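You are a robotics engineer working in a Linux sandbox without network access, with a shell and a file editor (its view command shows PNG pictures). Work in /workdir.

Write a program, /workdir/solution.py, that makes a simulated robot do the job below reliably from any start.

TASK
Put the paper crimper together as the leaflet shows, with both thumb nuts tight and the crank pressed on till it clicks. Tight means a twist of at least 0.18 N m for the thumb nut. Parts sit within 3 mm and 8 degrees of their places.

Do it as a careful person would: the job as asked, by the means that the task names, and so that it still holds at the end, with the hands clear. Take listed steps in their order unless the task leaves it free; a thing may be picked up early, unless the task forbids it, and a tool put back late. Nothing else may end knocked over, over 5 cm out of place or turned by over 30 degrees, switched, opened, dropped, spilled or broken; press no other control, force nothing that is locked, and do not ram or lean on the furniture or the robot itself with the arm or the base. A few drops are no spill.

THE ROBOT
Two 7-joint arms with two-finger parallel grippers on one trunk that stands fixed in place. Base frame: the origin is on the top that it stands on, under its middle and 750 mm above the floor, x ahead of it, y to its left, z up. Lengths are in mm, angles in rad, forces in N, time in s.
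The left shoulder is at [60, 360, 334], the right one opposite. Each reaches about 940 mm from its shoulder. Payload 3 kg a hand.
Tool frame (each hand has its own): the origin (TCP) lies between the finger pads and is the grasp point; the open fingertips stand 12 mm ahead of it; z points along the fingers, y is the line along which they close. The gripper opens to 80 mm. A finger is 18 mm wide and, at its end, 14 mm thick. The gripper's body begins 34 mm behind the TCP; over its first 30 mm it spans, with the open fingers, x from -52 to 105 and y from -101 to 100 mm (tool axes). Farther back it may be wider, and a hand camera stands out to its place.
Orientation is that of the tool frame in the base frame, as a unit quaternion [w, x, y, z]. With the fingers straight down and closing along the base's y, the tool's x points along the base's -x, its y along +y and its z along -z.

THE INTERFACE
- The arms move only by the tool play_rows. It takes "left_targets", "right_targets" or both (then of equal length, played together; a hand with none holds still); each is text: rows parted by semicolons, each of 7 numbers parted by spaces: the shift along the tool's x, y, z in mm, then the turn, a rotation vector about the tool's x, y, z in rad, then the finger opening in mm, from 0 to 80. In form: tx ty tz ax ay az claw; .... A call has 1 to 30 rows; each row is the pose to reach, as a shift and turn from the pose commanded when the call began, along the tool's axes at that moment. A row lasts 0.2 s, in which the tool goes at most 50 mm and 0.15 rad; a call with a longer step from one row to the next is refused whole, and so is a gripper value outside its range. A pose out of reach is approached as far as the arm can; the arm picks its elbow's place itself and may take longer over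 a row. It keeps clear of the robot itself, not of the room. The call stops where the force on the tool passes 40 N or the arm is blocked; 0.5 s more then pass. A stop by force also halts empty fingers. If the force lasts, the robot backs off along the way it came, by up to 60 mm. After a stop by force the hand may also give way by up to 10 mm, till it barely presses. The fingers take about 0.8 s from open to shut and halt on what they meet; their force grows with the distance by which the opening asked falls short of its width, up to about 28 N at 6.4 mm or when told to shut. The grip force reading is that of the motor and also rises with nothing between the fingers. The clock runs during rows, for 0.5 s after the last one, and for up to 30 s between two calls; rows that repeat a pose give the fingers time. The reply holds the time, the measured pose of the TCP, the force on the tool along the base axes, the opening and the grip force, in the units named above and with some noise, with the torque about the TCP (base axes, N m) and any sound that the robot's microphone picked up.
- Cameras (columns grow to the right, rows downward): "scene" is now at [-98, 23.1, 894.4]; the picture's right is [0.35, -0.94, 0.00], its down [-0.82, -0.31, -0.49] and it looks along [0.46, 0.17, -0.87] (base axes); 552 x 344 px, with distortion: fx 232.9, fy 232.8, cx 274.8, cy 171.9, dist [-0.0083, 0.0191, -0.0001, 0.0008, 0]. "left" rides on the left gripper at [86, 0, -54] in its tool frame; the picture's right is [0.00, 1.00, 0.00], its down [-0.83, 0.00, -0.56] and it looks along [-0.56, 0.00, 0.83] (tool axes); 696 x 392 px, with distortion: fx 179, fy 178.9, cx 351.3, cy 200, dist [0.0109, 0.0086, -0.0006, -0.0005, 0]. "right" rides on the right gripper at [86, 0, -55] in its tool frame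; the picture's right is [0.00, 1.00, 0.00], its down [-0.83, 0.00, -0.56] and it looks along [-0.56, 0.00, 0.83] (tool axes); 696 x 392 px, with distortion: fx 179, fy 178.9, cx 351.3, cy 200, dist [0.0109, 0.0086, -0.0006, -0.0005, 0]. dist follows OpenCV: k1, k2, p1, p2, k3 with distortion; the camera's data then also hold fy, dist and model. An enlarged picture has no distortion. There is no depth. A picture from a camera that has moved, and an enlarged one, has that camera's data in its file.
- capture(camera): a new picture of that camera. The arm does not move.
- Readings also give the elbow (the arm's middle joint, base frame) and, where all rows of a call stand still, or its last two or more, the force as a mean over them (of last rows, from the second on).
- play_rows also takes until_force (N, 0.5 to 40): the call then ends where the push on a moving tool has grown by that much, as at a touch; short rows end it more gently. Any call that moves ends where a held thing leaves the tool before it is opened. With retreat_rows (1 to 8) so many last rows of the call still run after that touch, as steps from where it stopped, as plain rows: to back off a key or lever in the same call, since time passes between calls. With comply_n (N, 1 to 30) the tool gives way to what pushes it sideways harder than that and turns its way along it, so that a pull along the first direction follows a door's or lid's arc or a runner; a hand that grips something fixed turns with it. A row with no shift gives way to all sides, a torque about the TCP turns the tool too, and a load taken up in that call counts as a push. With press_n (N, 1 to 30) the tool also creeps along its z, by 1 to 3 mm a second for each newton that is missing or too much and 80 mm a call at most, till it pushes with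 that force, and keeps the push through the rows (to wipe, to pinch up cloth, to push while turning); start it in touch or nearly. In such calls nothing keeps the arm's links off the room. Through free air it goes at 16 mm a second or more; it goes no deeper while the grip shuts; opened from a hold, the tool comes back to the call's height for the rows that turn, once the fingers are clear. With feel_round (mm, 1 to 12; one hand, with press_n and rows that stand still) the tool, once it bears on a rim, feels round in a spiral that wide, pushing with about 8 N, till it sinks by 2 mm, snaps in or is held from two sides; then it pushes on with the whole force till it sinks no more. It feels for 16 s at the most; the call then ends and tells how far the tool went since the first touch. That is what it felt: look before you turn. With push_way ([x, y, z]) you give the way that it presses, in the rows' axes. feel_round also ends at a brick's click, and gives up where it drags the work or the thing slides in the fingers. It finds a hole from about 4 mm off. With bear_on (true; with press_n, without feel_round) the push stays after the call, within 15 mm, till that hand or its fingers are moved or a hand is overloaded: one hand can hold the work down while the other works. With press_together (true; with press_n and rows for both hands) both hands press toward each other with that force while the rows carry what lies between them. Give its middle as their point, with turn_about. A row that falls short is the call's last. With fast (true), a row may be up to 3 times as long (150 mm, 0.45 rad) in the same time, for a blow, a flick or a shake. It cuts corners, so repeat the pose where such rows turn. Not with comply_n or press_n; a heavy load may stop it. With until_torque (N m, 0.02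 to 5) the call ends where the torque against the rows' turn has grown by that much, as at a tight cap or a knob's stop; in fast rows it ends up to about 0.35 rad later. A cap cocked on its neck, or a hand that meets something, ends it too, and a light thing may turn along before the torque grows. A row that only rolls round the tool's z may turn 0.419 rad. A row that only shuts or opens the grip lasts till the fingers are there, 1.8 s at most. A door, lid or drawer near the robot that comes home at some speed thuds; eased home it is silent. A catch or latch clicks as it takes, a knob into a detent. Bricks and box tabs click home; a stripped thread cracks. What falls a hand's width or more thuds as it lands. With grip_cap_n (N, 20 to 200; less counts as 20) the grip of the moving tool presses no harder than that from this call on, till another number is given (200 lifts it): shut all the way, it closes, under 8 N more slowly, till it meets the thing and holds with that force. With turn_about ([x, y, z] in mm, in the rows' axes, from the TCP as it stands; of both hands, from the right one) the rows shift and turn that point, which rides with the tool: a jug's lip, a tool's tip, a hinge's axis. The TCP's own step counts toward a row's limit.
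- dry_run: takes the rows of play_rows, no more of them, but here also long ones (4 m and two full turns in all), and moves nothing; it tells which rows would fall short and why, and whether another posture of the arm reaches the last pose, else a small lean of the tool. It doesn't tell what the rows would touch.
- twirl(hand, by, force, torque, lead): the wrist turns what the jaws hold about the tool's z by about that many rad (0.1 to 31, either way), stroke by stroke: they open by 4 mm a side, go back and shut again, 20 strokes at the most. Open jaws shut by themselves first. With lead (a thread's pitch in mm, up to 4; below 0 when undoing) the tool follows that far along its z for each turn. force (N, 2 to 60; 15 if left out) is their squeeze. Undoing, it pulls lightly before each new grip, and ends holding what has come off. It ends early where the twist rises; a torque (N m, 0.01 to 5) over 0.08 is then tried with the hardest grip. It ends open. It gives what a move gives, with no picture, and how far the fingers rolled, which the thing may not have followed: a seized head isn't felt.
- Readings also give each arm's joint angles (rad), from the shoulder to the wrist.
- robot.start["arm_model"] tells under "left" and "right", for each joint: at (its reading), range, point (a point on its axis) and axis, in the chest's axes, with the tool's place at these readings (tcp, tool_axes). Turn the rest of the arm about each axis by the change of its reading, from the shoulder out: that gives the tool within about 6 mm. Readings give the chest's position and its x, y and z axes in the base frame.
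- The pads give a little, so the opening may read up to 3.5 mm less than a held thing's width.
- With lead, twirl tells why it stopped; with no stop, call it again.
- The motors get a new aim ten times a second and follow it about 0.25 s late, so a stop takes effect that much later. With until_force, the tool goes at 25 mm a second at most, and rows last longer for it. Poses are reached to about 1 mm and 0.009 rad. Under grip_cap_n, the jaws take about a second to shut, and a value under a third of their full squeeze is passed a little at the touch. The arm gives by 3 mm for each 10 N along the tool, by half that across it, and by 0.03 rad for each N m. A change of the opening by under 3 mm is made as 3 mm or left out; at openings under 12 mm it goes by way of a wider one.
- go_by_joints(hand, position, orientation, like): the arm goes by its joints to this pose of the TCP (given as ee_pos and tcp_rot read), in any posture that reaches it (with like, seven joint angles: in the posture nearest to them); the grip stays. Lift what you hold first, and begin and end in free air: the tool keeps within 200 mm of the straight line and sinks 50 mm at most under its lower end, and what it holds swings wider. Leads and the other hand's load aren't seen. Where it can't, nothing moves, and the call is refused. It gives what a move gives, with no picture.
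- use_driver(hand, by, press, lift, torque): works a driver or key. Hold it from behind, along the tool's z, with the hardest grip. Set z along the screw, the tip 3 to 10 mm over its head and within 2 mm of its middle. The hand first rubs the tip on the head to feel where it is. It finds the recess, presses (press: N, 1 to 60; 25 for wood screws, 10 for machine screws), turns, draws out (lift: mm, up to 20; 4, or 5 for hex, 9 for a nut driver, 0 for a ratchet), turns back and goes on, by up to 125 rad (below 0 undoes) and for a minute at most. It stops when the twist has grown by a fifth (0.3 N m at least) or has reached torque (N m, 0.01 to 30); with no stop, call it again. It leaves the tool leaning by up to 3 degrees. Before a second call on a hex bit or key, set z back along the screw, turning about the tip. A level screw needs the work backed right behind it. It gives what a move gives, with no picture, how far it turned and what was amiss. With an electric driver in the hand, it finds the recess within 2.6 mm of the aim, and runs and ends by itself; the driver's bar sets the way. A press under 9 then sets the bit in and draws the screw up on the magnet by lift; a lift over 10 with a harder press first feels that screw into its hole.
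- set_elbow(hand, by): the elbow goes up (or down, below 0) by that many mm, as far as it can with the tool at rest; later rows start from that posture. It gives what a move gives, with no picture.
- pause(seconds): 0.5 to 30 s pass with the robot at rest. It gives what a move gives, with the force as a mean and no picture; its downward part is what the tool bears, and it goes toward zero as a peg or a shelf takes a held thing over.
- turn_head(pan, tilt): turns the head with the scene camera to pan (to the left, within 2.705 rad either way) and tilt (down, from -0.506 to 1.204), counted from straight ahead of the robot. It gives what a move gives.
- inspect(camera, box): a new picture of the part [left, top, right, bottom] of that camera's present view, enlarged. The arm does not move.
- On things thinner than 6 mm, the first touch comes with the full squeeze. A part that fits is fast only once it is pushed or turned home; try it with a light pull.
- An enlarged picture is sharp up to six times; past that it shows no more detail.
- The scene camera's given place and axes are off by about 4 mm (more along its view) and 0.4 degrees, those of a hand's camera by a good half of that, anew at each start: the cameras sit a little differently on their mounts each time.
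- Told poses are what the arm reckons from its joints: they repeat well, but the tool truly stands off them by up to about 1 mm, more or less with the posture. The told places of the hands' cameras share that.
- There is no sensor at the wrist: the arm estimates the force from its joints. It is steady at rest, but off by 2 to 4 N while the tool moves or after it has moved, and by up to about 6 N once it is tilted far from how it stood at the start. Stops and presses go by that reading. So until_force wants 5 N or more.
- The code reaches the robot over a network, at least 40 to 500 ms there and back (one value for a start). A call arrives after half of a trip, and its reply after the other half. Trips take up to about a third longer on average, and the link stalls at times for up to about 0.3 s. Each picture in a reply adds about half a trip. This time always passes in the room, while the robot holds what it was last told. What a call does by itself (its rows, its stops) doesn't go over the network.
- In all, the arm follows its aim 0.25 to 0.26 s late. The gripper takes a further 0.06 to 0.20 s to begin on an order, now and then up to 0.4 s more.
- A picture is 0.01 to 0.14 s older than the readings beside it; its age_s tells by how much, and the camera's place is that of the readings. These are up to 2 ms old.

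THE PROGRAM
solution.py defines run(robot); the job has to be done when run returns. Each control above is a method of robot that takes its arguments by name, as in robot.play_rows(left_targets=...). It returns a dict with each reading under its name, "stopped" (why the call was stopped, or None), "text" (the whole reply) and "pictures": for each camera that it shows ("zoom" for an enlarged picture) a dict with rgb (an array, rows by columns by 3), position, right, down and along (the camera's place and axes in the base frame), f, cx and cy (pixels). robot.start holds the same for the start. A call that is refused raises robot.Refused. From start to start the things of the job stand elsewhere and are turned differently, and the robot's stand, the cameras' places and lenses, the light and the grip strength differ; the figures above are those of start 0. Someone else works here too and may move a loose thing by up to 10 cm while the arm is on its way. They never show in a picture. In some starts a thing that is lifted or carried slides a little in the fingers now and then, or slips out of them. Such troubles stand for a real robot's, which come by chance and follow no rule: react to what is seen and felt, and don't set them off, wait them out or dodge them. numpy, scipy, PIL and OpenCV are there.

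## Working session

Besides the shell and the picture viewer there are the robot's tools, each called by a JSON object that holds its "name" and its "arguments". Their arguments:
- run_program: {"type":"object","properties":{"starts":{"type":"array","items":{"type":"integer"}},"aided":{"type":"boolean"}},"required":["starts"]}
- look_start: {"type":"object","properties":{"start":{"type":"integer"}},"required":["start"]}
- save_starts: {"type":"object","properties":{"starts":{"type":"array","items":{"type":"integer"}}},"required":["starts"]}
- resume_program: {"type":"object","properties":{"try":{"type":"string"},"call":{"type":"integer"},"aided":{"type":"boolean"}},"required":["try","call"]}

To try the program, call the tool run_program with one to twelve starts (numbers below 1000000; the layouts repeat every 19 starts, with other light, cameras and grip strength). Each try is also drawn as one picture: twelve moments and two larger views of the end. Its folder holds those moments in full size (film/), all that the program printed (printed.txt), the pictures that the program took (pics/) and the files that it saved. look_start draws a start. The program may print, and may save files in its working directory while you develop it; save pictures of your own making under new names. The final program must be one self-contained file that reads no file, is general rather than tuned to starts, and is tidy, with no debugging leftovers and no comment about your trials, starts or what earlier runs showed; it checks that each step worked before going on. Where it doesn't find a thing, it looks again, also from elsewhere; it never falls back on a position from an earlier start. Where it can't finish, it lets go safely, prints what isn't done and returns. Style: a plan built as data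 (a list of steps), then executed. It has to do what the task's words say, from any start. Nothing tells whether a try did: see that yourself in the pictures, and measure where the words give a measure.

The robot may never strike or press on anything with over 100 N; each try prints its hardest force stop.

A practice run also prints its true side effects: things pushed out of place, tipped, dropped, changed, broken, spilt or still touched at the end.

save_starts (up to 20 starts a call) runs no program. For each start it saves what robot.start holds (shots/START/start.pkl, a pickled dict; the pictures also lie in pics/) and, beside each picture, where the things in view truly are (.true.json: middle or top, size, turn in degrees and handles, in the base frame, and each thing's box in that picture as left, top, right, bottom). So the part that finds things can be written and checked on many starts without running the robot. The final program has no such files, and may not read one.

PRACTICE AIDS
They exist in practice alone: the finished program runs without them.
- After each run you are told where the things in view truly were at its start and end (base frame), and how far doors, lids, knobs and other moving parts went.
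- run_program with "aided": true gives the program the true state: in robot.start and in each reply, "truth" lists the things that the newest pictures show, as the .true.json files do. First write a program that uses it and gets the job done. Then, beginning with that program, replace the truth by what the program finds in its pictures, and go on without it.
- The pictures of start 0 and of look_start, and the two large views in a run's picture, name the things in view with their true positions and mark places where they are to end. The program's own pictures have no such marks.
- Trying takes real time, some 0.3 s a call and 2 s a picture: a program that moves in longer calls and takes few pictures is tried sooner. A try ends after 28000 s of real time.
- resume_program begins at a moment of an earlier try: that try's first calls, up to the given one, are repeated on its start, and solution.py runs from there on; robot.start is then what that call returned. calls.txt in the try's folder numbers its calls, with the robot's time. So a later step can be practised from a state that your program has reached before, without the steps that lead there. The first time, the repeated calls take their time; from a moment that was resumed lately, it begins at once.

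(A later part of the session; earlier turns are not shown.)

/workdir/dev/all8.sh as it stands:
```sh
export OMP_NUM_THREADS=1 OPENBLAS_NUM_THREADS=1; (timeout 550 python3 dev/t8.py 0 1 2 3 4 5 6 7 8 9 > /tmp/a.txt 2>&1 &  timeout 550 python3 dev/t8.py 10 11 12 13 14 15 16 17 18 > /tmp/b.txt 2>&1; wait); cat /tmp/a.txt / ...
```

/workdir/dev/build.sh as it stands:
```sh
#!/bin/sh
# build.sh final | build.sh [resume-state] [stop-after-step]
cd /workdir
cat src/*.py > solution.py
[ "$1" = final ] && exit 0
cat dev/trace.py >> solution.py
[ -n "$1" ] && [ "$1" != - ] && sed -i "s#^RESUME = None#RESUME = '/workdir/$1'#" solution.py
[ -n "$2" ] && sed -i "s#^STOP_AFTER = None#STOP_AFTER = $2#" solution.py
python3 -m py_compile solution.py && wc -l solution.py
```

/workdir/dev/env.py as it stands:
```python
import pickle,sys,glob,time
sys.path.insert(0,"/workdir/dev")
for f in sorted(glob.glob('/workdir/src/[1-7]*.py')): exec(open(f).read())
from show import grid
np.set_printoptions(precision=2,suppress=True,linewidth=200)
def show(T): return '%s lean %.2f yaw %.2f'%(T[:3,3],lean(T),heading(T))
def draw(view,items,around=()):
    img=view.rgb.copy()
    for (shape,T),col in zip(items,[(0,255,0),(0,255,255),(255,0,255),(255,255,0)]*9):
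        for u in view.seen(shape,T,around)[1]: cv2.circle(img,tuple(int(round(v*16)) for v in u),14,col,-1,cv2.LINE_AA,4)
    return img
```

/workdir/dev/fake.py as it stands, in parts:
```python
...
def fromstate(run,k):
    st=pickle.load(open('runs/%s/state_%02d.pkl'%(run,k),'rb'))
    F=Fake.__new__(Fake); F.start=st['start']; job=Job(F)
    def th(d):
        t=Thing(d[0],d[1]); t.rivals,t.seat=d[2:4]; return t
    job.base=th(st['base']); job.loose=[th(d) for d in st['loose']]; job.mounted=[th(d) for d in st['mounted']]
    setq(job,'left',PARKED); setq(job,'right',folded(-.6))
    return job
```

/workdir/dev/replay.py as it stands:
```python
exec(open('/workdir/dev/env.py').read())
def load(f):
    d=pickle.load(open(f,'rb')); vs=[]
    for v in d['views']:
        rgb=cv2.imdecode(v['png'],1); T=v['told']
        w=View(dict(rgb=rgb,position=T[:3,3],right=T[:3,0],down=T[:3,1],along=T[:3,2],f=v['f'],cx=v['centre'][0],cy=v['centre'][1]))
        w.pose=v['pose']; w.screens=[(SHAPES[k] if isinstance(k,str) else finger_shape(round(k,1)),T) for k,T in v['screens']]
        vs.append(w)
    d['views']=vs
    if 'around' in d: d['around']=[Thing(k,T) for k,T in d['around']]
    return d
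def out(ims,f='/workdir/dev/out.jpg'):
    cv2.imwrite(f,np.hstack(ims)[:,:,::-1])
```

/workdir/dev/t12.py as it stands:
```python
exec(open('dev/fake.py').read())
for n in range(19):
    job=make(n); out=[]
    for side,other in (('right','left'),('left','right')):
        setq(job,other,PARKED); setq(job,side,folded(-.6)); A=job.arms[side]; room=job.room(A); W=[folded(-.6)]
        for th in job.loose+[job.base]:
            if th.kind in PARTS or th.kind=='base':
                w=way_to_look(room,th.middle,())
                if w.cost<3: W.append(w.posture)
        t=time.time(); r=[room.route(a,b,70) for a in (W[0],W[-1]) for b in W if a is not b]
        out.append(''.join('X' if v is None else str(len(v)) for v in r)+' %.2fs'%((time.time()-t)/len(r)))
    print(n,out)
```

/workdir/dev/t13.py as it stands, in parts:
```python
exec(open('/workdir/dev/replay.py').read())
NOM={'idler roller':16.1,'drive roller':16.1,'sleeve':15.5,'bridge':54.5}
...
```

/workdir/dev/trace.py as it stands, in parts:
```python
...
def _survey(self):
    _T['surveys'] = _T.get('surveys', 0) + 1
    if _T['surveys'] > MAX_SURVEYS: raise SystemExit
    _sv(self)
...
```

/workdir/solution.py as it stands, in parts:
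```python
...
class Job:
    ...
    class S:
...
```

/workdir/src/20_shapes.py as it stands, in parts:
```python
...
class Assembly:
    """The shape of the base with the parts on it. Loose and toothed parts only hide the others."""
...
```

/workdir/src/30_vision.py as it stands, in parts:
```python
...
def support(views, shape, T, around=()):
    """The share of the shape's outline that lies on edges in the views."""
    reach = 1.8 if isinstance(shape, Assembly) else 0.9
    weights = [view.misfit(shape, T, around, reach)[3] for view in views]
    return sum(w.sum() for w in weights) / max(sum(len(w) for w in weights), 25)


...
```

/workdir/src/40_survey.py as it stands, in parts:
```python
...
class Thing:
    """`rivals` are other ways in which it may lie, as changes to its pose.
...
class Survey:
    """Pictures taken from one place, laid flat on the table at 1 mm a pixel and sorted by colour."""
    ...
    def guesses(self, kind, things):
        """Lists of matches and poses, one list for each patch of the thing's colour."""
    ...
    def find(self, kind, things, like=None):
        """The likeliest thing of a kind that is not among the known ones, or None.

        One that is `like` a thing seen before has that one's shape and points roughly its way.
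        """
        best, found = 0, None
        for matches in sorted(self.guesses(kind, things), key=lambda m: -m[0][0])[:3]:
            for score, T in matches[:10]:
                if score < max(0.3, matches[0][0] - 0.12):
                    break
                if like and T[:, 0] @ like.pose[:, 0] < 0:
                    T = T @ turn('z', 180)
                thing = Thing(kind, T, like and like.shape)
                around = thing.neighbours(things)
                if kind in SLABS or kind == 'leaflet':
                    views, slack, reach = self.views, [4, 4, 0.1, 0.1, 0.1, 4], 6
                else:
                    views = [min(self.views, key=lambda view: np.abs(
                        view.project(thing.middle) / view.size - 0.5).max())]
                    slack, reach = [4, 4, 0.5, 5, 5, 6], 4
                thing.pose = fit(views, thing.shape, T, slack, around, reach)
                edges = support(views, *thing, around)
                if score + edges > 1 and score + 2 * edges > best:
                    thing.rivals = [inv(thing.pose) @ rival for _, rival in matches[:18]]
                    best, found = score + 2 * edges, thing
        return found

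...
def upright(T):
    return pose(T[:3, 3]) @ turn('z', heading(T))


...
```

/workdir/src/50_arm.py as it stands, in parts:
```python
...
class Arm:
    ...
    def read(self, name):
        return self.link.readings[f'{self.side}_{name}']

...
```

```bash
cd /workdir && sed -i 's/reach = 1.8 if isinstance(shape, Assembly) else 0.9/reach = 1.5 if isinstance(shape, Assembly) else 0.9/' src/30_vision.py && ls runs/029_start*/o*_survey.pkl runs/029_start*/state_*.pkl | tr '\n' ' ' && cat > dev/t15.py <<'EOF'
exec(open('/workdir/dev/replay.py').read())
run,k=sys.argv[1],int(sys.argv[2])
st=pickle.load(open('runs/%s/state_%02d.pkl'%(run,k),'rb'))
def th(d):
    t=Thing(d[0],d[1]); t.rivals,t.seat=d[2:4]; t.placed=True; return t
base=th(st['base']); mounted=[th(d) for d in st['mounted']]
for f in sorted(glob.glob('runs/%s/o*_survey.pkl'%run))[1:]:
    d=load(f); S=Survey(d['views']); former=Thing('base',upright(base.pose),Assembly(mounted))
    t0=time.time(); found=S.find('base',[],like=former)
    print(f,show(base.pose),'->',found and show(found.pose),found and support(d['views'],*found),'%.1fs'%(time.time()-t0))
    for m in sorted(S.guesses('base',[]),key=lambda m:-m[0][0])[:3]: print('   ',['%.2f'%s for s,_ in m[:4]],show(m[0][1]))
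EOF
python3 dev/t15.py 029_start0 13; python3 dev/t15.py 029_start2 13
```

```text
runs/029_start0/o001_survey.pkl runs/029_start0/o064_survey.pkl runs/029_start0/o065_survey.pkl runs/029_start0/o066_survey.pkl runs/029_start0/o067_survey.pkl runs/029_start0/o068_survey.pkl runs/029_start0/o069_survey.pkl runs/029_start0/o070_survey.pkl runs/029_start0/o071_survey.pkl runs/029_start0/o072_survey.pkl runs/029_start0/state_00.pkl runs/029_start0/state_01.pkl runs/029_start0/state_02.pkl runs/029_start0/state_03.pkl runs/029_start0/state_04.pkl runs/029_start0/state_05.pkl runs/029_start0/state_06.pkl runs/029_start0/state_07.pkl runs/029_start0/state_08.pkl runs/029_start0/state_09.pkl runs/029_start0/state_10.pkl runs/029_start0/state_11.pkl runs/029_start0/state_12.pkl runs/029_start0/state_13.pkl runs/029_start1/o001_survey.pkl runs/029_start1/o018_survey.pkl runs/029_start1/state_00.pkl runs/029_start1/state_01.pkl runs/029_start1/state_02.pkl runs/029_start1/state_03.pkl runs/029_start1/state_04.pkl runs/029_start1/state_05.pkl runs/029_start1/state_06.pkl runs/029_start1/state_07.pkl runs/029_start1/state_08.pkl runs/029_start1/state_09.pkl runs/029_start1/state_10.pkl runs/029_start1/state_11.pkl runs/029_start1/state_12.pkl runs/029_start1/state_13.pkl runs/029_start1/state_14.pkl runs/029_start1/state_15.pkl runs/029_start2/o001_survey.pkl runs/029_start2/o066_survey.pkl runs/029_start2/o067_survey.pkl runs/029_start2/o068_survey.pkl runs/029_start2/o069_survey.pkl runs/029_start2/o070_survey.pkl runs/029_start2/o071_survey.pkl runs/029_start2/o072_survey.pkl runs/029_start2/o073_survey.pkl runs/029_start2/o074_survey.pkl runs/029_start2/state_00.pkl runs/029_start2/state_01.pkl runs/029_start2/state_02.pkl runs/029_start2/state_03.pkl runs/029_start2/state_04.pkl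 runs/029_start2/state_05.pkl runs/029_start2/state_06.pkl runs/029_start2/state_07.pkl runs/029_start2/state_08.pkl runs/029_start2/state_09.pkl runs/029_start2/state_10.pkl runs/029_start2/state_11.pkl runs/029_start2/state_12.pkl runs/029_start2/state_13.pkl runs/029_start8/o001_survey.pkl runs/029_start8/o010_survey.pkl runs/029_start8/o011_survey.pkl runs/029_start8/o012_survey.pkl runs/029_start8/state_00.pkl runs/029_start8/state_01.pkl runs/029_start8/state_02.pkl runs/029_start8/state_03.pkl runs/029_start0/o064_survey.pkl [254.7   80.35   0.52] lean 0.00 yaw -91.05 -> [253.73  80.73  -0.69] lean 0.13 yaw -91.60 0.6185731814313278 2.0s
    ['0.60', '0.55', '0.48', '0.46'] [254.52  82.75  -0.6 ] lean 0.00 yaw 90.00
    ['0.58', '0.55', '0.48', '0.47'] [252.53  82.75  -0.6 ] lean 0.00 yaw 90.00
    ['0.47', '0.47', '0.47', '0.47'] [452.85  -8.48  -0.6 ] lean 0.00 yaw 90.00
runs/029_start0/o065_survey.pkl [254.7   80.35   0.52] lean 0.00 yaw -91.05 -> [253.3   80.82  -0.62] lean 0.19 yaw -90.85 0.5159631648485267 0.7s
    ['0.61', '0.52', '0.49', '0.47'] [251.53  82.78  -0.6 ] lean 0.00 yaw 90.00
    ['0.61', '0.50', '0.46', '0.44'] [251.53  80.82  -0.6 ] lean 0.00 yaw 90.00
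    ['0.24', '0.22', '0.22', '0.21'] [447.27   8.39  -0.6 ] lean 0.00 yaw 90.00
runs/029_start0/o066_survey.pkl [254.7   80.35   0.52] lean 0.00 yaw -91.05 -> [253.53  81.25  -0.43] lean 0.29 yaw -91.12 0.6007554345631484 0.5s
    ['0.64', '0.54', '0.52', '0.49'] [253.55  78.65  -0.6 ] lean 0.00 yaw 90.00
    ['0.24', '0.23', '0.23', '0.21'] [447.37 -17.28  -0.6 ] lean 0.00 yaw 90.00
runs/029_start0/o067_survey.pkl [254.7   80.35   0.52] lean 0.00 yaw -91.05 -> [253.75  80.72  -0.68] lean 0.12 yaw -91.60 0.6166985061176171 2.1s
    ['0.59', '0.55', '0.48', '0.46'] [254.52  82.75  -0.6 ] lean 0.00 yaw 90.00
    ['0.58', '0.55', '0.48', '0.47'] [252.53  82.75  -0.6 ] lean 0.00 yaw 90.00
    ['0.47', '0.47', '0.47', '0.47'] [431.04   7.39  -0.6 ] lean 0.00 yaw 90.00
runs/029_start0/o068_survey.pkl [254.7   80.35   0.52] lean 0.00 yaw -91.05 -> [253.1   80.86  -0.69] lean 0.22 yaw -90.86 0.5254411152005668 0.7s
    ['0.62', '0.49', '0.47', '0.44'] [253.5   80.82  -0.6 ] lean 0.00 yaw 90.00
    ['0.61', '0.52', '0.50', '0.47'] [251.54  82.78  -0.6 ] lean 0.00 yaw 90.00
    ['0.24', '0.22', '0.22', '0.22'] [447.28   2.52  -0.6 ] lean 0.00 yaw 90.00
runs/029_start0/o069_survey.pkl [254.7   80.35   0.52] lean 0.00 yaw -91.05 -> [253.67  81.19  -0.47] lean 0.25 yaw -91.10 0.6043598990015809 0.5s
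    ['0.64', '0.54', '0.53', '0.50'] [253.56  78.66  -0.6 ] lean 0.00 yaw 90.00
    ['0.24', '0.23', '0.23', '0.21'] [447.37 -17.27  -0.6 ] lean 0.00 yaw 90.00
runs/029_start0/o070_survey.pkl [254.7   80.35   0.52] lean 0.00 yaw -91.05 -> [253.72  80.72  -0.69] lean 0.14 yaw -91.60 0.6177024177989803 2.1s
    ['0.59', '0.55', '0.48', '0.47'] [254.52  82.75  -0.6 ] lean 0.00 yaw 90.00
    ['0.58', '0.55', '0.48', '0.47'] [252.53  82.75  -0.6 ] lean 0.00 yaw 90.00
    ['0.47', '0.47', '0.47', '0.47'] [431.04  -2.53  -0.6 ] lean 0.00 yaw 90.00
runs/029_start0/o071_survey.pkl [254.7   80.35   0.52] lean 0.00 yaw -91.05 -> [253.4   80.95  -0.63] lean 0.22 yaw -90.82 0.5137954803663158 0.7s
    ['0.61', '0.50', '0.46', '0.43'] [251.54  80.82  -0.6 ] lean 0.00 yaw 90.00
    ['0.61', '0.53', '0.49', '0.47'] [251.54  82.78  -0.6 ] lean 0.00 yaw 90.00
    ['0.23', '0.22', '0.22', '0.20'] [447.27   8.4   -0.6 ] lean 0.00 yaw 90.00
runs/029_start0/o072_survey.pkl [254.7   80.35   0.52] lean 0.00 yaw -91.05 -> [253.74  81.2   -0.41] lean 0.25 yaw -91.13 0.5956379452404869 0.5s
    ['0.64', '0.53', '0.53', '0.49'] [253.55  78.65  -0.6 ] lean 0.00 yaw 90.00
    ['0.25', '0.23', '0.23', '0.21'] [449.32 -15.33  -0.6 ] lean 0.00 yaw 90.00
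runs/029_start2/o066_survey.pkl [312.75  38.27   0.32] lean 0.00 yaw -91.75 -> [312.79  39.05  -0.63] lean 0.18 yaw -91.81 0.5597421002798444 2.2s
    ['0.57', '0.55', '0.47', '0.47'] [312.03  39.21  -0.6 ] lean 0.00 yaw 90.00
    ['0.56', '0.54', '0.48', '0.46'] [312.03  39.21  -0.6 ] lean 0.00 yaw 90.00
    ['0.39', '0.39', '0.39', '0.36'] [482.59 -81.77  -0.6 ] lean 0.00 yaw 84.00
runs/029_start2/o067_survey.pkl [312.75  38.27   0.32] lean 0.00 yaw -91.75 -> [312.41  39.6   -0.13] lean 0.50 yaw -91.60 0.5944295488470086 1.3s
    ['0.48', '0.42', '0.31', '0.31'] [312.38  35.75  -0.6 ] lean 0.00 yaw 90.00
    ['0.41', '0.40', '0.38', '0.36'] [502.2  -87.53  -0.6 ] lean 0.00 yaw 90.00
runs/029_start2/o068_survey.pkl [312.75  38.27   0.32] lean 0.00 yaw -91.75 -> [313.09  38.37  -0.5 ] lean 0.18 yaw -91.89 0.7308404458377236 0.3s
    ['0.64', '0.53', '0.47', '0.46'] [314.18  37.56  -0.6 ] lean 0.00 yaw 90.00
runs/029_start2/o069_survey.pkl [312.75  38.27   0.32] lean 0.00 yaw -91.75 -> [312.76  39.04  -0.63] lean 0.19 yaw -91.82 0.5569180595627089 2.0s
    ['0.57', '0.55', '0.47', '0.47'] [312.03  39.21  -0.6 ] lean 0.00 yaw 90.00
    ['0.56', '0.54', '0.48', '0.46'] [312.03  39.21  -0.6 ] lean 0.00 yaw 90.00
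    ['0.40', '0.39', '0.39', '0.37'] [482.59 -81.77  -0.6 ] lean 0.00 yaw 84.00
runs/029_start2/o070_survey.pkl [312.75  38.27   0.32] lean 0.00 yaw -91.75 -> [312.42  39.61  -0.19] lean 0.51 yaw -91.61 0.5843817716572113 1.1s
    ['0.46', '0.39', '0.30', '0.30'] [312.38  39.66  -0.6 ] lean 0.00 yaw 90.00
    ['0.41', '0.40', '0.38', '0.35'] [502.19 -87.53  -0.6 ] lean 0.00 yaw 90.00
runs/029_start2/o071_survey.pkl [312.75  38.27   0.32] lean 0.00 yaw -91.75 -> [313.27  38.4   -0.47] lean 0.19 yaw -91.88 0.7273344960447613 0.4s
    ['0.64', '0.54', '0.46', '0.46'] [314.18  37.56  -0.6 ] lean 0.00 yaw 90.00
runs/029_start2/o072_survey.pkl [312.75  38.27   0.32] lean 0.00 yaw -91.75 -> [312.75  39.02  -0.63] lean 0.18 yaw -91.82 0.5578071560800464 2.1s
    ['0.57', '0.55', '0.47', '0.47'] [312.03  39.21  -0.6 ] lean 0.00 yaw 90.00
    ['0.56', '0.54', '0.48', '0.47'] [314.01  39.21  -0.6 ] lean 0.00 yaw 90.00
    ['0.39', '0.39', '0.39', '0.37'] [482.59 -81.77  -0.6 ] lean 0.00 yaw 84.00
runs/029_start2/o073_survey.pkl [312.75  38.27   0.32] lean 0.00 yaw -91.75 -> [312.28  39.45  -0.2 ] lean 0.49 yaw -91.55 0.5907883043157389 1.1s
    ['0.47', '0.40', '0.30', '0.30'] [312.37  35.75  -0.6 ] lean 0.00 yaw 90.00
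    ['0.41', '0.40', '0.37', '0.35'] [502.19 -87.54  -0.6 ] lean 0.00 yaw 90.00
runs/029_start2/o074_survey.pkl [312.75  38.27   0.32] lean 0.00 yaw -91.75 -> [313.14  38.45  -0.5 ] lean 0.19 yaw -91.90 0.7297887074630518 0.3s
    ['0.63', '0.54', '0.47', '0.46'] [314.18  37.56  -0.6 ] lean 0.00 yaw 90.00
```

```bash
cd /workdir && python3 - <<'EOF'
p='src/40_survey.py'; s=open(p).read()
s=s.replace("if score + edges > 1 and score + 2 * edges > best:","if score + edges > (0.9 if like else 1) and score + 2 * edges > best:")
open(p,'w').write(s)
EOF
sh dev/all8.sh
```

```text
0|idl r p-27|dri r p-18|sle r|thu r k0.9|cra l FLAT51 11s
1|sle l|thu l|cra l p78 knob 10s
2|sle r|sle l p78 s1.3 d14|thu l|cra l FLAT51 11s
3|sle l|bri r k0.9|thu r|cra l p78 s2.4 d9 8s
4|sle r|thu l|cra l FLAT26 ->[185. -22.](2s) l p-75 knob 11s
5|sle l|thu l p-18 k0.9|cra l p65 s1.8 d10 7s
6|sle r|sle r|thu r k1.6|cra l p78 knob 8s
7|sle l|thu r|cra l p-60 knob 6s
8|idl r p-18|sle l|thu r|thu l p-18|cra l p-60 knob 6s
9|idl r p-18|sle r|sle l p78 d14|bri r c10|thu r p18|cra l FLAT51 14s
10|dri r p-18|sle r|thu r p35|cra l FLAT51 13s
11|sle r|sle l p78 d14|thu r k1.8 LOOK1.7|cra l FLAT51 16s
12|sle l|thu r|thu l p-35|cra l p-45 knob 7s
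13|idl r p-18|sle l FLAT39 k1.4 ->[170. -82.](2s) l p65 k1.4 d15|thu l|cra l p-45 knob 10s
14|sle r|sle r p-45 k1.4 d2|thu r k0.9|cra l p-45 knob 9s
15|sle l p-45 k1.1 d14|thu r|cra l p-75 knob d4 14s
16|idl r k1.1|dri r p-18|sle r|sle r k0.8|thu l k1.4|thu l p-18|cra l p78 knob k0.8 9s
17|idl r p-27|sle l p25|thu r p18|thu l p-18|cra l p78 knob 12s
18|sle r|sle l p78 d5|thu l|cra l p78 knob 10s
```

```bash
cd /workdir && timeout 500 python3 dev/t12.py 2>&1 | tail -20; sh dev/build.sh
```

```text
0 ['111111111100000000 0.05s', '11101100000000 0.04s']
1 ['101011011100000100 0.04s', '000010010000000000 0.02s']
2 ['101101011100000100 0.03s', '100101010000000000 0.03s']
3 ['101111010000001000 0.04s', '111110110000000000 0.04s']
4 ['111101011100010001 0.04s', '101110010000000000 0.03s']
5 ['1111111110000000 0.04s', '101111111100000000 0.04s']
6 ['111111111100100000 0.05s', '011111110000100000 0.05s']
7 ['111111101100000000 0.04s', '101110000000000000 0.03s']
8 ['111111000000000000 0.04s', '100111100000000000 0.03s']
9 ['100001000000000000 0.03s', '101011110000000000 0.04s']
10 ['111111111100000100 0.05s', '101111110000100000 0.04s']
11 ['111111111100000100 0.05s', '011111110000101000 0.04s']
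12 ['101000001100000000 0.02s', '101101100000000000 0.03s']
13 ['111111101100000000 0.04s', '101111111110000000 0.04s']
14 ['101011000000000000 0.03s', '101011010000000000 0.03s']
15 ['111111101100011010 0.04s', '101111110000000000 0.03s']
16 ['111111111100001011 0.06s', '111111110000100000 0.04s']
17 ['111010011100001000 0.04s', '1011001000000000 0.03s']
18 ['101111011100001000 0.04s', '100111011110000001 0.04s']
1912 solution.py
```

{"name": "run_program", "arguments": {"starts": [3,4,8,9,12,13,16,17], "aided": true}}

```text
start 3: the program ran to its end; ended at 437 s after 288 calls; force stops 0; side effects: crimp nut is still touched; picture: runs/031_start3/film.png
truly, at the start (base frame, mm): crimper base middle [345.0, 36.0, 38.0], turned -78.0 degrees; idler roller middle [263.0, 320.0, 30.0], turned -156.0 degrees; drive roller middle [220.0, 226.0, 38.0], turned 73.0 degrees; spacer sleeve middle [221.0, -230.0, 26.0], turned -132.0 degrees; spacer sleeve middle [352.0, -78.0, 26.0], turned 5.0 degrees; bridge plate middle [360.0, 245.0, 22.0], turned -90.0 degrees; thumb nut middle [402.0, -222.0, 13.0], turned 50.0 degrees; thumb nut middle [236.0, -99.0, 13.0], turned 10.0 degrees; crank middle [364.0, -132.0, 15.0], turned 94.0 degrees; glue nozzle middle [530.0, -395.0, 169.0], turned to 120.0 degrees (shut 0.0, open 120.0); glue bottle collar middle [530.0, -395.0, 150.0], turned -128.0 degrees; crimper leaflet middle [542.0, 74.0, 133.0], turned -87.0 degrees; glue bottle middle [530.0, -395.0, 78.0], turned -128.0 degrees; flattened three-petal cone middle [650.0, -260.0, 12.0], its own corners [[642.0, -239.0, 1.0], [615.0, -288.0, 0.0], [701.0, -304.0, 5.0], [647.0, -239.0, 3.0]], 64% lying open; glue dish middle [610.0, 395.0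, 18.0], turned -90.0 degrees; narrow three-petal cone middle [650.0, -360.0, 27.0], its own corners [[624.0, -332.0, 2.0], [638.0, -398.0, 2.0], [675.0, -388.0, 2.0], [680.0, -333.0, 1.0]], 67% lying open
truly, at the end (base frame, mm): crimper base middle [336.0, 54.0, 52.0], turned -76.0 degrees; idler roller middle [331.0, 73.0, 59.0], turned -126.0 degrees; drive roller middle [342.0, 32.0, 59.0], turned 39.0 degrees; bridge plate middle [338.0, 50.0, 73.0], turned -76.0 degrees; thumb nut middle [402.0, -222.0, 13.0], turned 50.0 degrees; thumb nut middle [324.0, 108.0, 102.0], turned -85.0 degrees; crank middle [364.0, -131.0, 15.0], turned 94.0 degrees; roller board middle [315.0, 245.0, 11.0], turned -90.0 degrees; crimper leaflet middle [542.0, 74.0, 133.0], turned -87.0 degrees; fittings board middle [315.0, -165.0, 12.0], turned -90.0 degrees; paper calyx middle [289.0, 451.0, 17.0], its own corners [[267.0, 472.0, 0.0], [262.0, 437.0, 0.0], [294.0, 422.0, 0.0], [302.0, 478.0, 0.0]], 100% lying open; glue dish middle [610.0, 395.0, 18.0], turned -90.0 degrees; large paper leaf middle [307.0, 535.0, 3.0], its own corners [[284.0, 542.0, 9.0], [294.0, 502.0, 3.0], [329.0, 526.0, 8.0], [315.0, 577.0, 1.0]], 100% lying open; paper square middle [470.0, 510.0, 1.0], its own corners [[417.0, 556.0, 0.0], [424.0, 457.0, 1.0], [523.0, 464.0, 0.0], [517.0, 563.0, 1.0]], 100% lying open
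truly, parts that move: glue nozzle turns from 0 (shut) to 120 (open) degrees: 120 at the start, 120 to 120 on the way, 120 at the end
first thumb nut on its post: the left arm finds no way
first thumb nut on its post: the left arm finds no way
first thumb nut on its post: the left arm finds no way
first thumb nut on its post: the left arm finds no way
first thumb nut on its post: the left arm finds no way
hands clear: the left arm finds no way
Not done: first thumb nut on its post; first thumb nut tight; second thumb nut on its post; second thumb nut tight; crank on the drive shaft; crank pressed till it clicks; crank turned as in the leaflet; hands clear
end at 437.1

start 4: the program ran to its end; ended at 808 s after 580 calls; force stops 0; side effects: none; picture: runs/031_start4/film.png
truly, at the start (base frame, mm): crimper base middle [304.0, 32.0, 38.0], turned -92.0 degrees; idler roller middle [230.0, 265.0, 30.0], turned 146.0 degrees; drive roller middle [251.0, 166.0, 38.0], turned -84.0 degrees; spacer sleeve middle [336.0, -244.0, 26.0], turned 3.0 degrees; spacer sleeve middle [355.0, -99.0, 26.0], turned -11.0 degrees; bridge plate middle [360.0, 245.0, 22.0], turned -90.0 degrees; thumb nut middle [216.0, -157.0, 13.0], turned 156.0 degrees; thumb nut middle [276.0, -250.0, 13.0], turned -19.0 degrees; crank middle [406.0, -224.0, 12.0], turned 45.0 degrees; glue nozzle middle [530.0, -395.0, 169.0], turned to 120.0 degrees (shut 0.0, open 120.0); glue bottle collar middle [530.0, -395.0, 150.0], turned -128.0 degrees; crimper leaflet middle [539.0, 44.0, 133.0], turned -93.0 degrees; glue bottle middle [530.0, -395.0, 78.0], turned -128.0 degrees; narrow three-petal cone middle [650.0, -360.0, 27.0], its own corners [[624.0, -332.0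, 2.0], [638.0, -398.0, 2.0], [675.0, -388.0, 2.0], [680.0, -333.0, 1.0]], 67% lying open; flattened three-petal cone middle [650.0, -260.0, 12.0], its own corners [[642.0, -239.0, 1.0], [615.0, -288.0, 0.0], [701.0, -304.0, 5.0], [647.0, -239.0, 3.0]], 64% lying open; wide three-petal cone middle [650.0, -460.0, 18.0], its own corners [[614.0, -426.0, 16.0], [622.0, -500.0, 9.0], [641.0, -500.0, 30.0], [675.0, -454.0, 3.0]], 52% lying open
truly, at the end (base frame, mm): crimper base middle [305.0, 34.0, 38.0], turned -91.0 degrees; idler roller middle [305.0, 55.0, 41.0], turned 44.0 degrees; drive roller middle [305.0, 13.0, 49.0], turned -3.0 degrees; bridge plate middle [305.0, 34.0, 59.0], turned -92.0 degrees; thumb nut middle [303.0, -30.0, 70.0], turned 124.0 degrees; thumb nut middle [306.0, 98.0, 70.0], turned -25.0 degrees; crank middle [308.0, -4.0, 90.0], turned -79.0 degrees
truly, parts that move: glue nozzle turns from 0 (shut) to 120 (open) degrees: 120 at the start, 120 to 120 on the way, 120 at the end; sixty second key slides from 0 (shut) to 2 (open) mm: -0 at the start, -0 to -0 on the way, -0 at the end; thirty second key slides from 0 (shut) to 2 (open) mm: -0 at the start, -0 to -0 on the way, -0 at the end
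The paper crimper is put together.
end at 808.3

start 8: the program ran to its end; ended at 764 s after 523 calls; force stops 0; side effects: none; picture: runs/031_start8/film.png
truly, at the start (base frame, mm): crimper base middle [314.0, -6.0, 38.0], turned -85.0 degrees; idler roller middle [206.0, 295.0, 28.0], turned 94.0 degrees; drive roller middle [305.0, 140.0, 38.0], turned -172.0 degrees; spacer sleeve middle [271.0, -146.0, 26.0], turned -31.0 degrees; spacer sleeve middle [371.0, -266.0, 26.0], turned -105.0 degrees; bridge plate middle [360.0, 195.0, 22.0], turned -90.0 degrees; thumb nut middle [279.0, -302.0, 11.0], turned 8.0 degrees; thumb nut middle [347.0, -123.0, 13.0], turned -101.0 degrees; crank middle [321.0, -202.0, 15.0], turned -35.0 degrees; glue nozzle middle [530.0, -445.0, 169.0], turned to 120.0 degrees (shut 0.0, open 120.0); glue bottle collar middle [530.0, -445.0, 150.0], turned -128.0 degrees; crimper leaflet middle [534.0, 17.0, 133.0], turned -91.0 degrees; glue bottle middle [530.0, -445.0, 78.0], turned -128.0 degrees; fittings board middle [308.0, -205.0, 12.0], turned -87.0 degrees; thirty second key middle [257.0, -659.0, 99.0], slid to -0.0 (shut 0.0, open 2.0); narrow three-petal cone middle [650.0, -410.0, 27.0], its own corners [[624.0, -382.0, 2.0], [638.0, -448.0, 2.0], [675.0, -438.0, 2.0], [680.0, -383.0, 1.0]], 67% lying open
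truly, at the end (base frame, mm): crimper base middle [313.0, -7.0, 38.0], turned -86.0 degrees; idler roller middle [311.0, 14.0, 41.0], turned -6.0 degrees; drive roller middle [314.0, -28.0, 49.0], turned -47.0 degrees; bridge plate middle [312.0, -6.0, 59.0], turned -86.0 degrees; thumb nut middle [317.0, -71.0, 70.0], turned 9.0 degrees; thumb nut middle [308.0, 57.0, 70.0], turned -95.0 degrees; crank middle [319.0, -44.0, 90.0], turned -73.0 degrees
truly, parts that move: glue nozzle turns from 0 (shut) to 120 (open) degrees: 120 at the start, 120 to 120 on the way, 120 at the end; thirty second key slides from 0 (shut) to 2 (open) mm: -0 at the start, -0 to -0 on the way, -0 at the end; sixty second key slides from 0 (shut) to 2 (open) mm: -0 at the start, -0 to -0 on the way, -0 at the end
The paper crimper is put together.
end at 764.2

start 9: the program ran to its end; ended at 747 s after 519 calls; force stops 0; side effects: none; picture: runs/031_start9/film.png
truly, at the start (base frame, mm): crimper base middle [310.0, 44.0, 38.0], turned -91.0 degrees; idler roller middle [218.0, 345.0, 28.0], turned -171.0 degrees; drive roller middle [285.0, 231.0, 38.0], turned 6.0 degrees; spacer sleeve middle [193.0, -234.0, 8.0], turned -94.0 degrees; spacer sleeve middle [406.0, -95.0, 26.0], turned -176.0 degrees; bridge plate middle [360.0, 245.0, 22.0], turned -90.0 degrees; thumb nut middle [367.0, -264.0, 8.0], turned -34.0 degrees; thumb nut middle [297.0, -242.0, 13.0], turned -23.0 degrees; crank middle [297.0, -181.0, 15.0], turned -135.0 degrees; glue nozzle middle [530.0, -395.0, 169.0], turned to 120.0 degrees (shut 0.0, open 120.0); glue bottle collar middle [530.0, -395.0, 150.0], turned -128.0 degrees; glue bottle middle [530.0, -395.0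, 78.0], turned -128.0 degrees; crimper leaflet middle [547.0, 52.0, 133.0], turned -85.0 degrees; narrow three-petal cone middle [650.0, -360.0, 27.0], its own corners [[624.0, -332.0, 2.0], [638.0, -398.0, 2.0], [675.0, -388.0, 2.0], [680.0, -333.0, 1.0]], 67% lying open; flattened three-petal cone middle [650.0, -260.0, 12.0], its own corners [[642.0, -239.0, 1.0], [615.0, -288.0, 0.0], [701.0, -304.0, 5.0], [647.0, -239.0, 3.0]], 64% lying open; fittings board middle [315.0, -165.0, 12.0], turned -90.0 degrees
truly, at the end (base frame, mm): crimper base middle [308.0, 46.0, 38.0], turned -91.0 degrees; idler roller middle [309.0, 67.0, 41.0], turned 117.0 degrees; drive roller middle [308.0, 25.0, 49.0], turned 0.0 degrees; spacer sleeve middle [309.0, 109.0, 35.0], turned -146.0 degrees; bridge plate middle [308.0, 46.0, 59.0], turned -91.0 degrees; thumb nut middle [310.0, 110.0, 70.0], turned -117.0 degrees; thumb nut middle [307.0, -18.0, 70.0], turned -41.0 degrees; crank middle [311.0, 8.0, 90.0], turned -79.0 degrees
truly, parts that move: glue nozzle turns from 0 (shut) to 120 (open) degrees: 120 at the start, 120 to 120 on the way, 120 at the end; sixty second key slides from 0 (shut) to 2 (open) mm: -0 at the start, -0 to -0 on the way, -0 at the end; thirty second key slides from 0 (shut) to 2 (open) mm: -0 at the start, -0 to -0 on the way, -0 at the end
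The paper crimper is put together.
end at 747.1

start 12: the program ran to its end; ended at 840 s after 508 calls; force stops 0; side effects: none; picture: runs/031_start12/film.png
truly, at the start (base frame, mm): crimper base middle [315.0, 40.0, 38.0], turned -90.0 degrees; idler roller middle [224.0, 298.0, 30.0], turned 171.0 degrees; drive roller middle [248.0, 166.0, 38.0], turned -104.0 degrees; spacer sleeve middle [241.0, -81.0, 26.0], turned 136.0 degrees; spacer sleeve middle [360.0, -208.0, 26.0], turned -93.0 degrees; bridge plate middle [360.0, 245.0, 22.0], turned -90.0 degrees; thumb nut middle [209.0, -155.0, 11.0], turned 98.0 degrees; thumb nut middle [362.0, -83.0, 13.0], turned -116.0 degrees; crank middle [361.0, -247.0, 14.0], turned 169.0 degrees; glue nozzle middle [530.0, -395.0, 169.0], turned to 120.0 degrees (shut 0.0, open 120.0); glue bottle collar middle [530.0, -395.0, 150.0], turned -128.0 degrees; glue bottle middle [530.0, -395.0, 78.0], turned -128.0 degrees; narrow three-petal cone middle [650.0, -360.0, 27.0], its own corners [[624.0, -332.0, 2.0], [638.0, -398.0, 2.0], [675.0, -388.0, 2.0], [680.0, -333.0, 1.0]], 67% lying open; crimper leaflet middle [548.0, 75.0, 133.0], turned -85.0 degrees; flattened three-petal cone middle [650.0, -260.0, 12.0], its own corners [[642.0, -239.0, 1.0], [615.0, -288.0, 0.0], [701.0, -304.0, 5.0], [647.0, -239.0, 3.0]], 64% lying open; wide three-petal cone middle [650.0, -460.0, 18.0], its own corners [[614.0, -426.0, 16.0], [622.0, -500.0, 9.0], [641.0, -500.0, 30.0], [675.0, -454.0, 3.0]], 52% lying open
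truly, at the end (base frame, mm): crimper base middle [316.0, 40.0, 38.0], turned -91.0 degrees; idler roller middle [316.0, 61.0, 41.0], turned 39.0 degrees; drive roller middle [315.0, 19.0, 49.0], turned -26.0 degrees; spacer sleeve middle [317.0, 104.0, 35.0], turned -60.0 degrees; bridge plate middle [315.0, 40.0, 59.0], turned -91.0 degrees; thumb nut middle [314.0, -24.0, 70.0], turned 79.0 degrees; thumb nut middle [317.0, 104.0, 70.0], turned -118.0 degrees; crank middle [319.0, 2.0, 90.0], turned -79.0 degrees
truly, parts that move: glue nozzle turns from 0 (shut) to 120 (open) degrees: 120 at the start, 120 to 120 on the way, 120 at the end
The paper crimper is put together.
end at 840.2

start 13: the program ran to its end; ended at 833 s after 558 calls; force stops 0; side effects: none; picture: runs/031_start13/film.png
truly, at the start (base frame, mm): crimper base middle [265.0, -10.0, 38.0], turned -90.0 degrees; idler roller middle [197.0, 277.0, 30.0], turned 21.0 degrees; drive roller middle [234.0, 117.0, 38.0], turned 87.0 degrees; spacer sleeve middle [187.0, -136.0, 26.0], turned 8.0 degrees; spacer sleeve middle [355.0, -100.0, 8.0], turned 4.0 degrees; bridge plate middle [310.0, 195.0, 22.0], turned -90.0 degrees; thumb nut middle [290.0, -140.0, 13.0], turned -166.0 degrees; thumb nut middle [278.0, -299.0, 13.0], turned 168.0 degrees; crank middle [213.0, -314.0, 11.0], turned 150.0 degrees; glue nozzle middle [480.0, -445.0, 169.0], turned to 120.0 degrees (shut 0.0, open 120.0); glue bottle collar middle [480.0, -445.0, 150.0], turned -128.0 degrees; glue bottle middle [480.0, -445.0, 78.0], turned -128.0 degrees; crimper leaflet middle [498.0, -15.0, 133.0], turned -91.0 degrees; narrow three-petal cone middle [600.0, -410.0, 27.0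], its own corners [[574.0, -382.0, 2.0], [588.0, -448.0, 2.0], [625.0, -438.0, 2.0], [630.0, -383.0, 1.0]], 67% lying open; flattened three-petal cone middle [600.0, -310.0, 12.0], its own corners [[592.0, -289.0, 1.0], [565.0, -338.0, 0.0], [651.0, -354.0, 5.0], [597.0, -288.0, 3.0]], 64% lying open; wide three-petal cone middle [600.0, -510.0, 18.0], its own corners [[564.0, -476.0, 16.0], [572.0, -550.0, 9.0], [591.0, -549.0, 30.0], [625.0, -504.0, 3.0]], 52% lying open
truly, at the end (base frame, mm): crimper base middle [264.0, -10.0, 38.0], turned -91.0 degrees; idler roller middle [264.0, 11.0, 41.0], turned -60.0 degrees; drive roller middle [264.0, -31.0, 49.0], turned 100.0 degrees; bridge plate middle [264.0, -9.0, 59.0], turned -91.0 degrees; thumb nut middle [263.0, -74.0, 70.0], turned 136.0 degrees; thumb nut middle [265.0, 54.0, 70.0], turned 77.0 degrees; crank middle [267.0, -48.0, 90.0], turned -79.0 degrees; art brush middle [-60.0, -690.0, 5.0], turned -90.0 degrees
truly, parts that move: glue nozzle turns from 0 (shut) to 120 (open) degrees: 120 at the start, 120 to 120 on the way, 120 at the end; thirty second key slides from 0 (shut) to 2 (open) mm: -0 at the start, -0 to -0 on the way, -0 at the end; sixty second key slides from 0 (shut) to 2 (open) mm: -0 at the start, -0 to -0 on the way, -0 at the end; glue gun trigger slides from 0 (shut) to 12 (open) mm: -0 at the start, -0 to -0 on the way, -0 at the end
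second thumb nut on its post: the thumb nut is not where it was seen
The paper crimper is put together.
end at 833.3

start 16: the program ran to its end; ended at 894 s after 602 calls; force stops 0; side effects: none; picture: runs/031_start16/film.png
truly, at the start (base frame, mm): crimper base middle [309.0, 96.0, 38.0], turned 84.0 degrees; idler roller middle [229.0, 381.0, 30.0], turned -24.0 degrees; drive roller middle [374.0, 359.0, 36.0], turned 163.0 degrees; spacer sleeve middle [263.0, -41.0, 26.0], turned 122.0 degrees; spacer sleeve middle [348.0, -151.0, 26.0], turned -163.0 degrees; bridge plate middle [310.0, 295.0, 22.0], turned -90.0 degrees; thumb nut middle [321.0, -204.0, 10.0], turned -54.0 degrees; thumb nut middle [273.0, -204.0, 10.0], turned 61.0 degrees; crank middle [287.0, -95.0, 15.0], turned 123.0 degrees; crimper leaflet middle [491.0, 100.0, 133.0], turned -92.0 degrees; glue nozzle middle [480.0, -345.0, 169.0], turned to 120.0 degrees (shut 0.0, open 120.0); glue bottle collar middle [480.0, -345.0, 150.0], turned -128.0 degrees; flattened three-petal cone middle [600.0, -210.0, 12.0], its own corners [[592.0, -189.0, 1.0], [565.0, -238.0, 0.0], [651.0, -254.0, 5.0], [597.0, -189.0, 3.0]], 64% lying open; narrow three-petal cone middle [600.0, -310.0, 27.0], its own corners [[574.0, -282.0, 2.0], [588.0, -348.0, 2.0], [625.0, -338.0, 2.0], [630.0, -283.0, 1.0]], 67% lying open; wide two-petal cone middle [710.0, -230.0, 11.0], its own corners [[680.0, -223.0, 23.0], [700.0, -257.0, 1.0], [711.0, -264.0, 15.0], [728.0, -215.0, 4.0]], 48% lying open; glue bottle middle [480.0, -345.0, 78.0], turned -128.0 degrees
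truly, at the end (base frame, mm): crimper base middle [306.0, 97.0, 38.0], turned 85.0 degrees; idler roller middle [304.0, 76.0, 41.0], turned -95.0 degrees; drive roller middle [308.0, 118.0, 49.0], turned -6.0 degrees; spacer sleeve middle [312.0, 161.0, 35.0], turned -108.0 degrees; bridge plate middle [306.0, 97.0, 59.0], turned -94.0 degrees; thumb nut middle [311.0, 161.0, 70.0], turned 75.0 degrees; thumb nut middle [301.0, 33.0, 70.0], turned 121.0 degrees; crank middle [306.0, 135.0, 90.0], turned 98.0 degrees; art brush middle [-60.0, -590.0, 5.0], turned -90.0 degrees
truly, parts that move: glue nozzle turns from 0 (shut) to 120 (open) degrees: 120 at the start, 120 to 120 on the way, 120 at the end
idler roller on the white pin: the idler roller is no longer in the hand
second thumb nut on its post: the thumb nut is no longer in the hand
The paper crimper is put together.
end at 893.5

start 17: the program ran to its end; ended at 866 s after 596 calls; force stops 0; side effects: none; picture: runs/031_start17/film.png
truly, at the start (base frame, mm): crimper base middle [307.0, 94.0, 38.0], turned -87.0 degrees; idler roller middle [201.0, 370.0, 28.0], turned 18.0 degrees; drive roller middle [286.0, 295.0, 38.0], turned -113.0 degrees; spacer sleeve middle [251.0, -188.0, 26.0], turned 141.0 degrees; spacer sleeve middle [358.0, -146.0, 26.0], turned 38.0 degrees; bridge plate middle [360.0, 295.0, 22.0], turned -90.0 degrees; thumb nut middle [244.0, -107.0, 13.0], turned -93.0 degrees; thumb nut middle [393.0, -213.0, 10.0], turned -146.0 degrees; crank middle [322.0, -216.0, 11.0], turned 69.0 degrees; glue nozzle middle [530.0, -345.0, 169.0], turned to 120.0 degrees (shut 0.0, open 120.0); glue bottle collar middle [530.0, -345.0, 150.0],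 turned -128.0 degrees; crimper leaflet middle [549.0, 71.0, 133.0], turned -89.0 degrees; glue bottle middle [530.0, -345.0, 78.0], turned -128.0 degrees; narrow three-petal cone middle [650.0, -310.0, 27.0], its own corners [[624.0, -282.0, 2.0], [638.0, -348.0, 2.0], [675.0, -338.0, 2.0], [680.0, -283.0, 1.0]], 67% lying open; flattened three-petal cone middle [650.0, -210.0, 12.0], its own corners [[642.0, -189.0, 1.0], [615.0, -238.0, 0.0], [701.0, -254.0, 5.0], [647.0, -189.0, 3.0]], 64% lying open; wide three-petal cone middle [650.0, -410.0, 18.0], its own corners [[614.0, -376.0, 16.0], [622.0, -450.0, 9.0], [641.0, -450.0, 30.0], [675.0, -404.0, 3.0]], 52% lying open
truly, at the end (base frame, mm): crimper base middle [306.0, 94.0, 38.0], turned -88.0 degrees; idler roller middle [305.0, 115.0, 41.0], turned -86.0 degrees; drive roller middle [306.0, 73.0, 49.0], turned 2.0 degrees; spacer sleeve middle [308.0, 30.0, 35.0], turned -158.0 degrees; spacer sleeve middle [303.0, 158.0, 35.0], turned 25.0 degrees; bridge plate middle [306.0, 94.0, 59.0], turned -88.0 degrees; thumb nut middle [303.0, 158.0, 70.0], turned -147.0 degrees; thumb nut middle [308.0, 30.0, 70.0], turned 65.0 degrees; crank middle [310.0, 57.0, 90.0], turned -75.0 degrees
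truly, parts that move: glue nozzle turns from 0 (shut) to 120 (open) degrees: 120 at the start, 120 to 120 on the way, 120 at the end
drive roller on the pink pin: the drive roller is not where it was seen
first sleeve on its post: the sleeve is no longer in the hand
The paper crimper is put together.
end at 866.1
```

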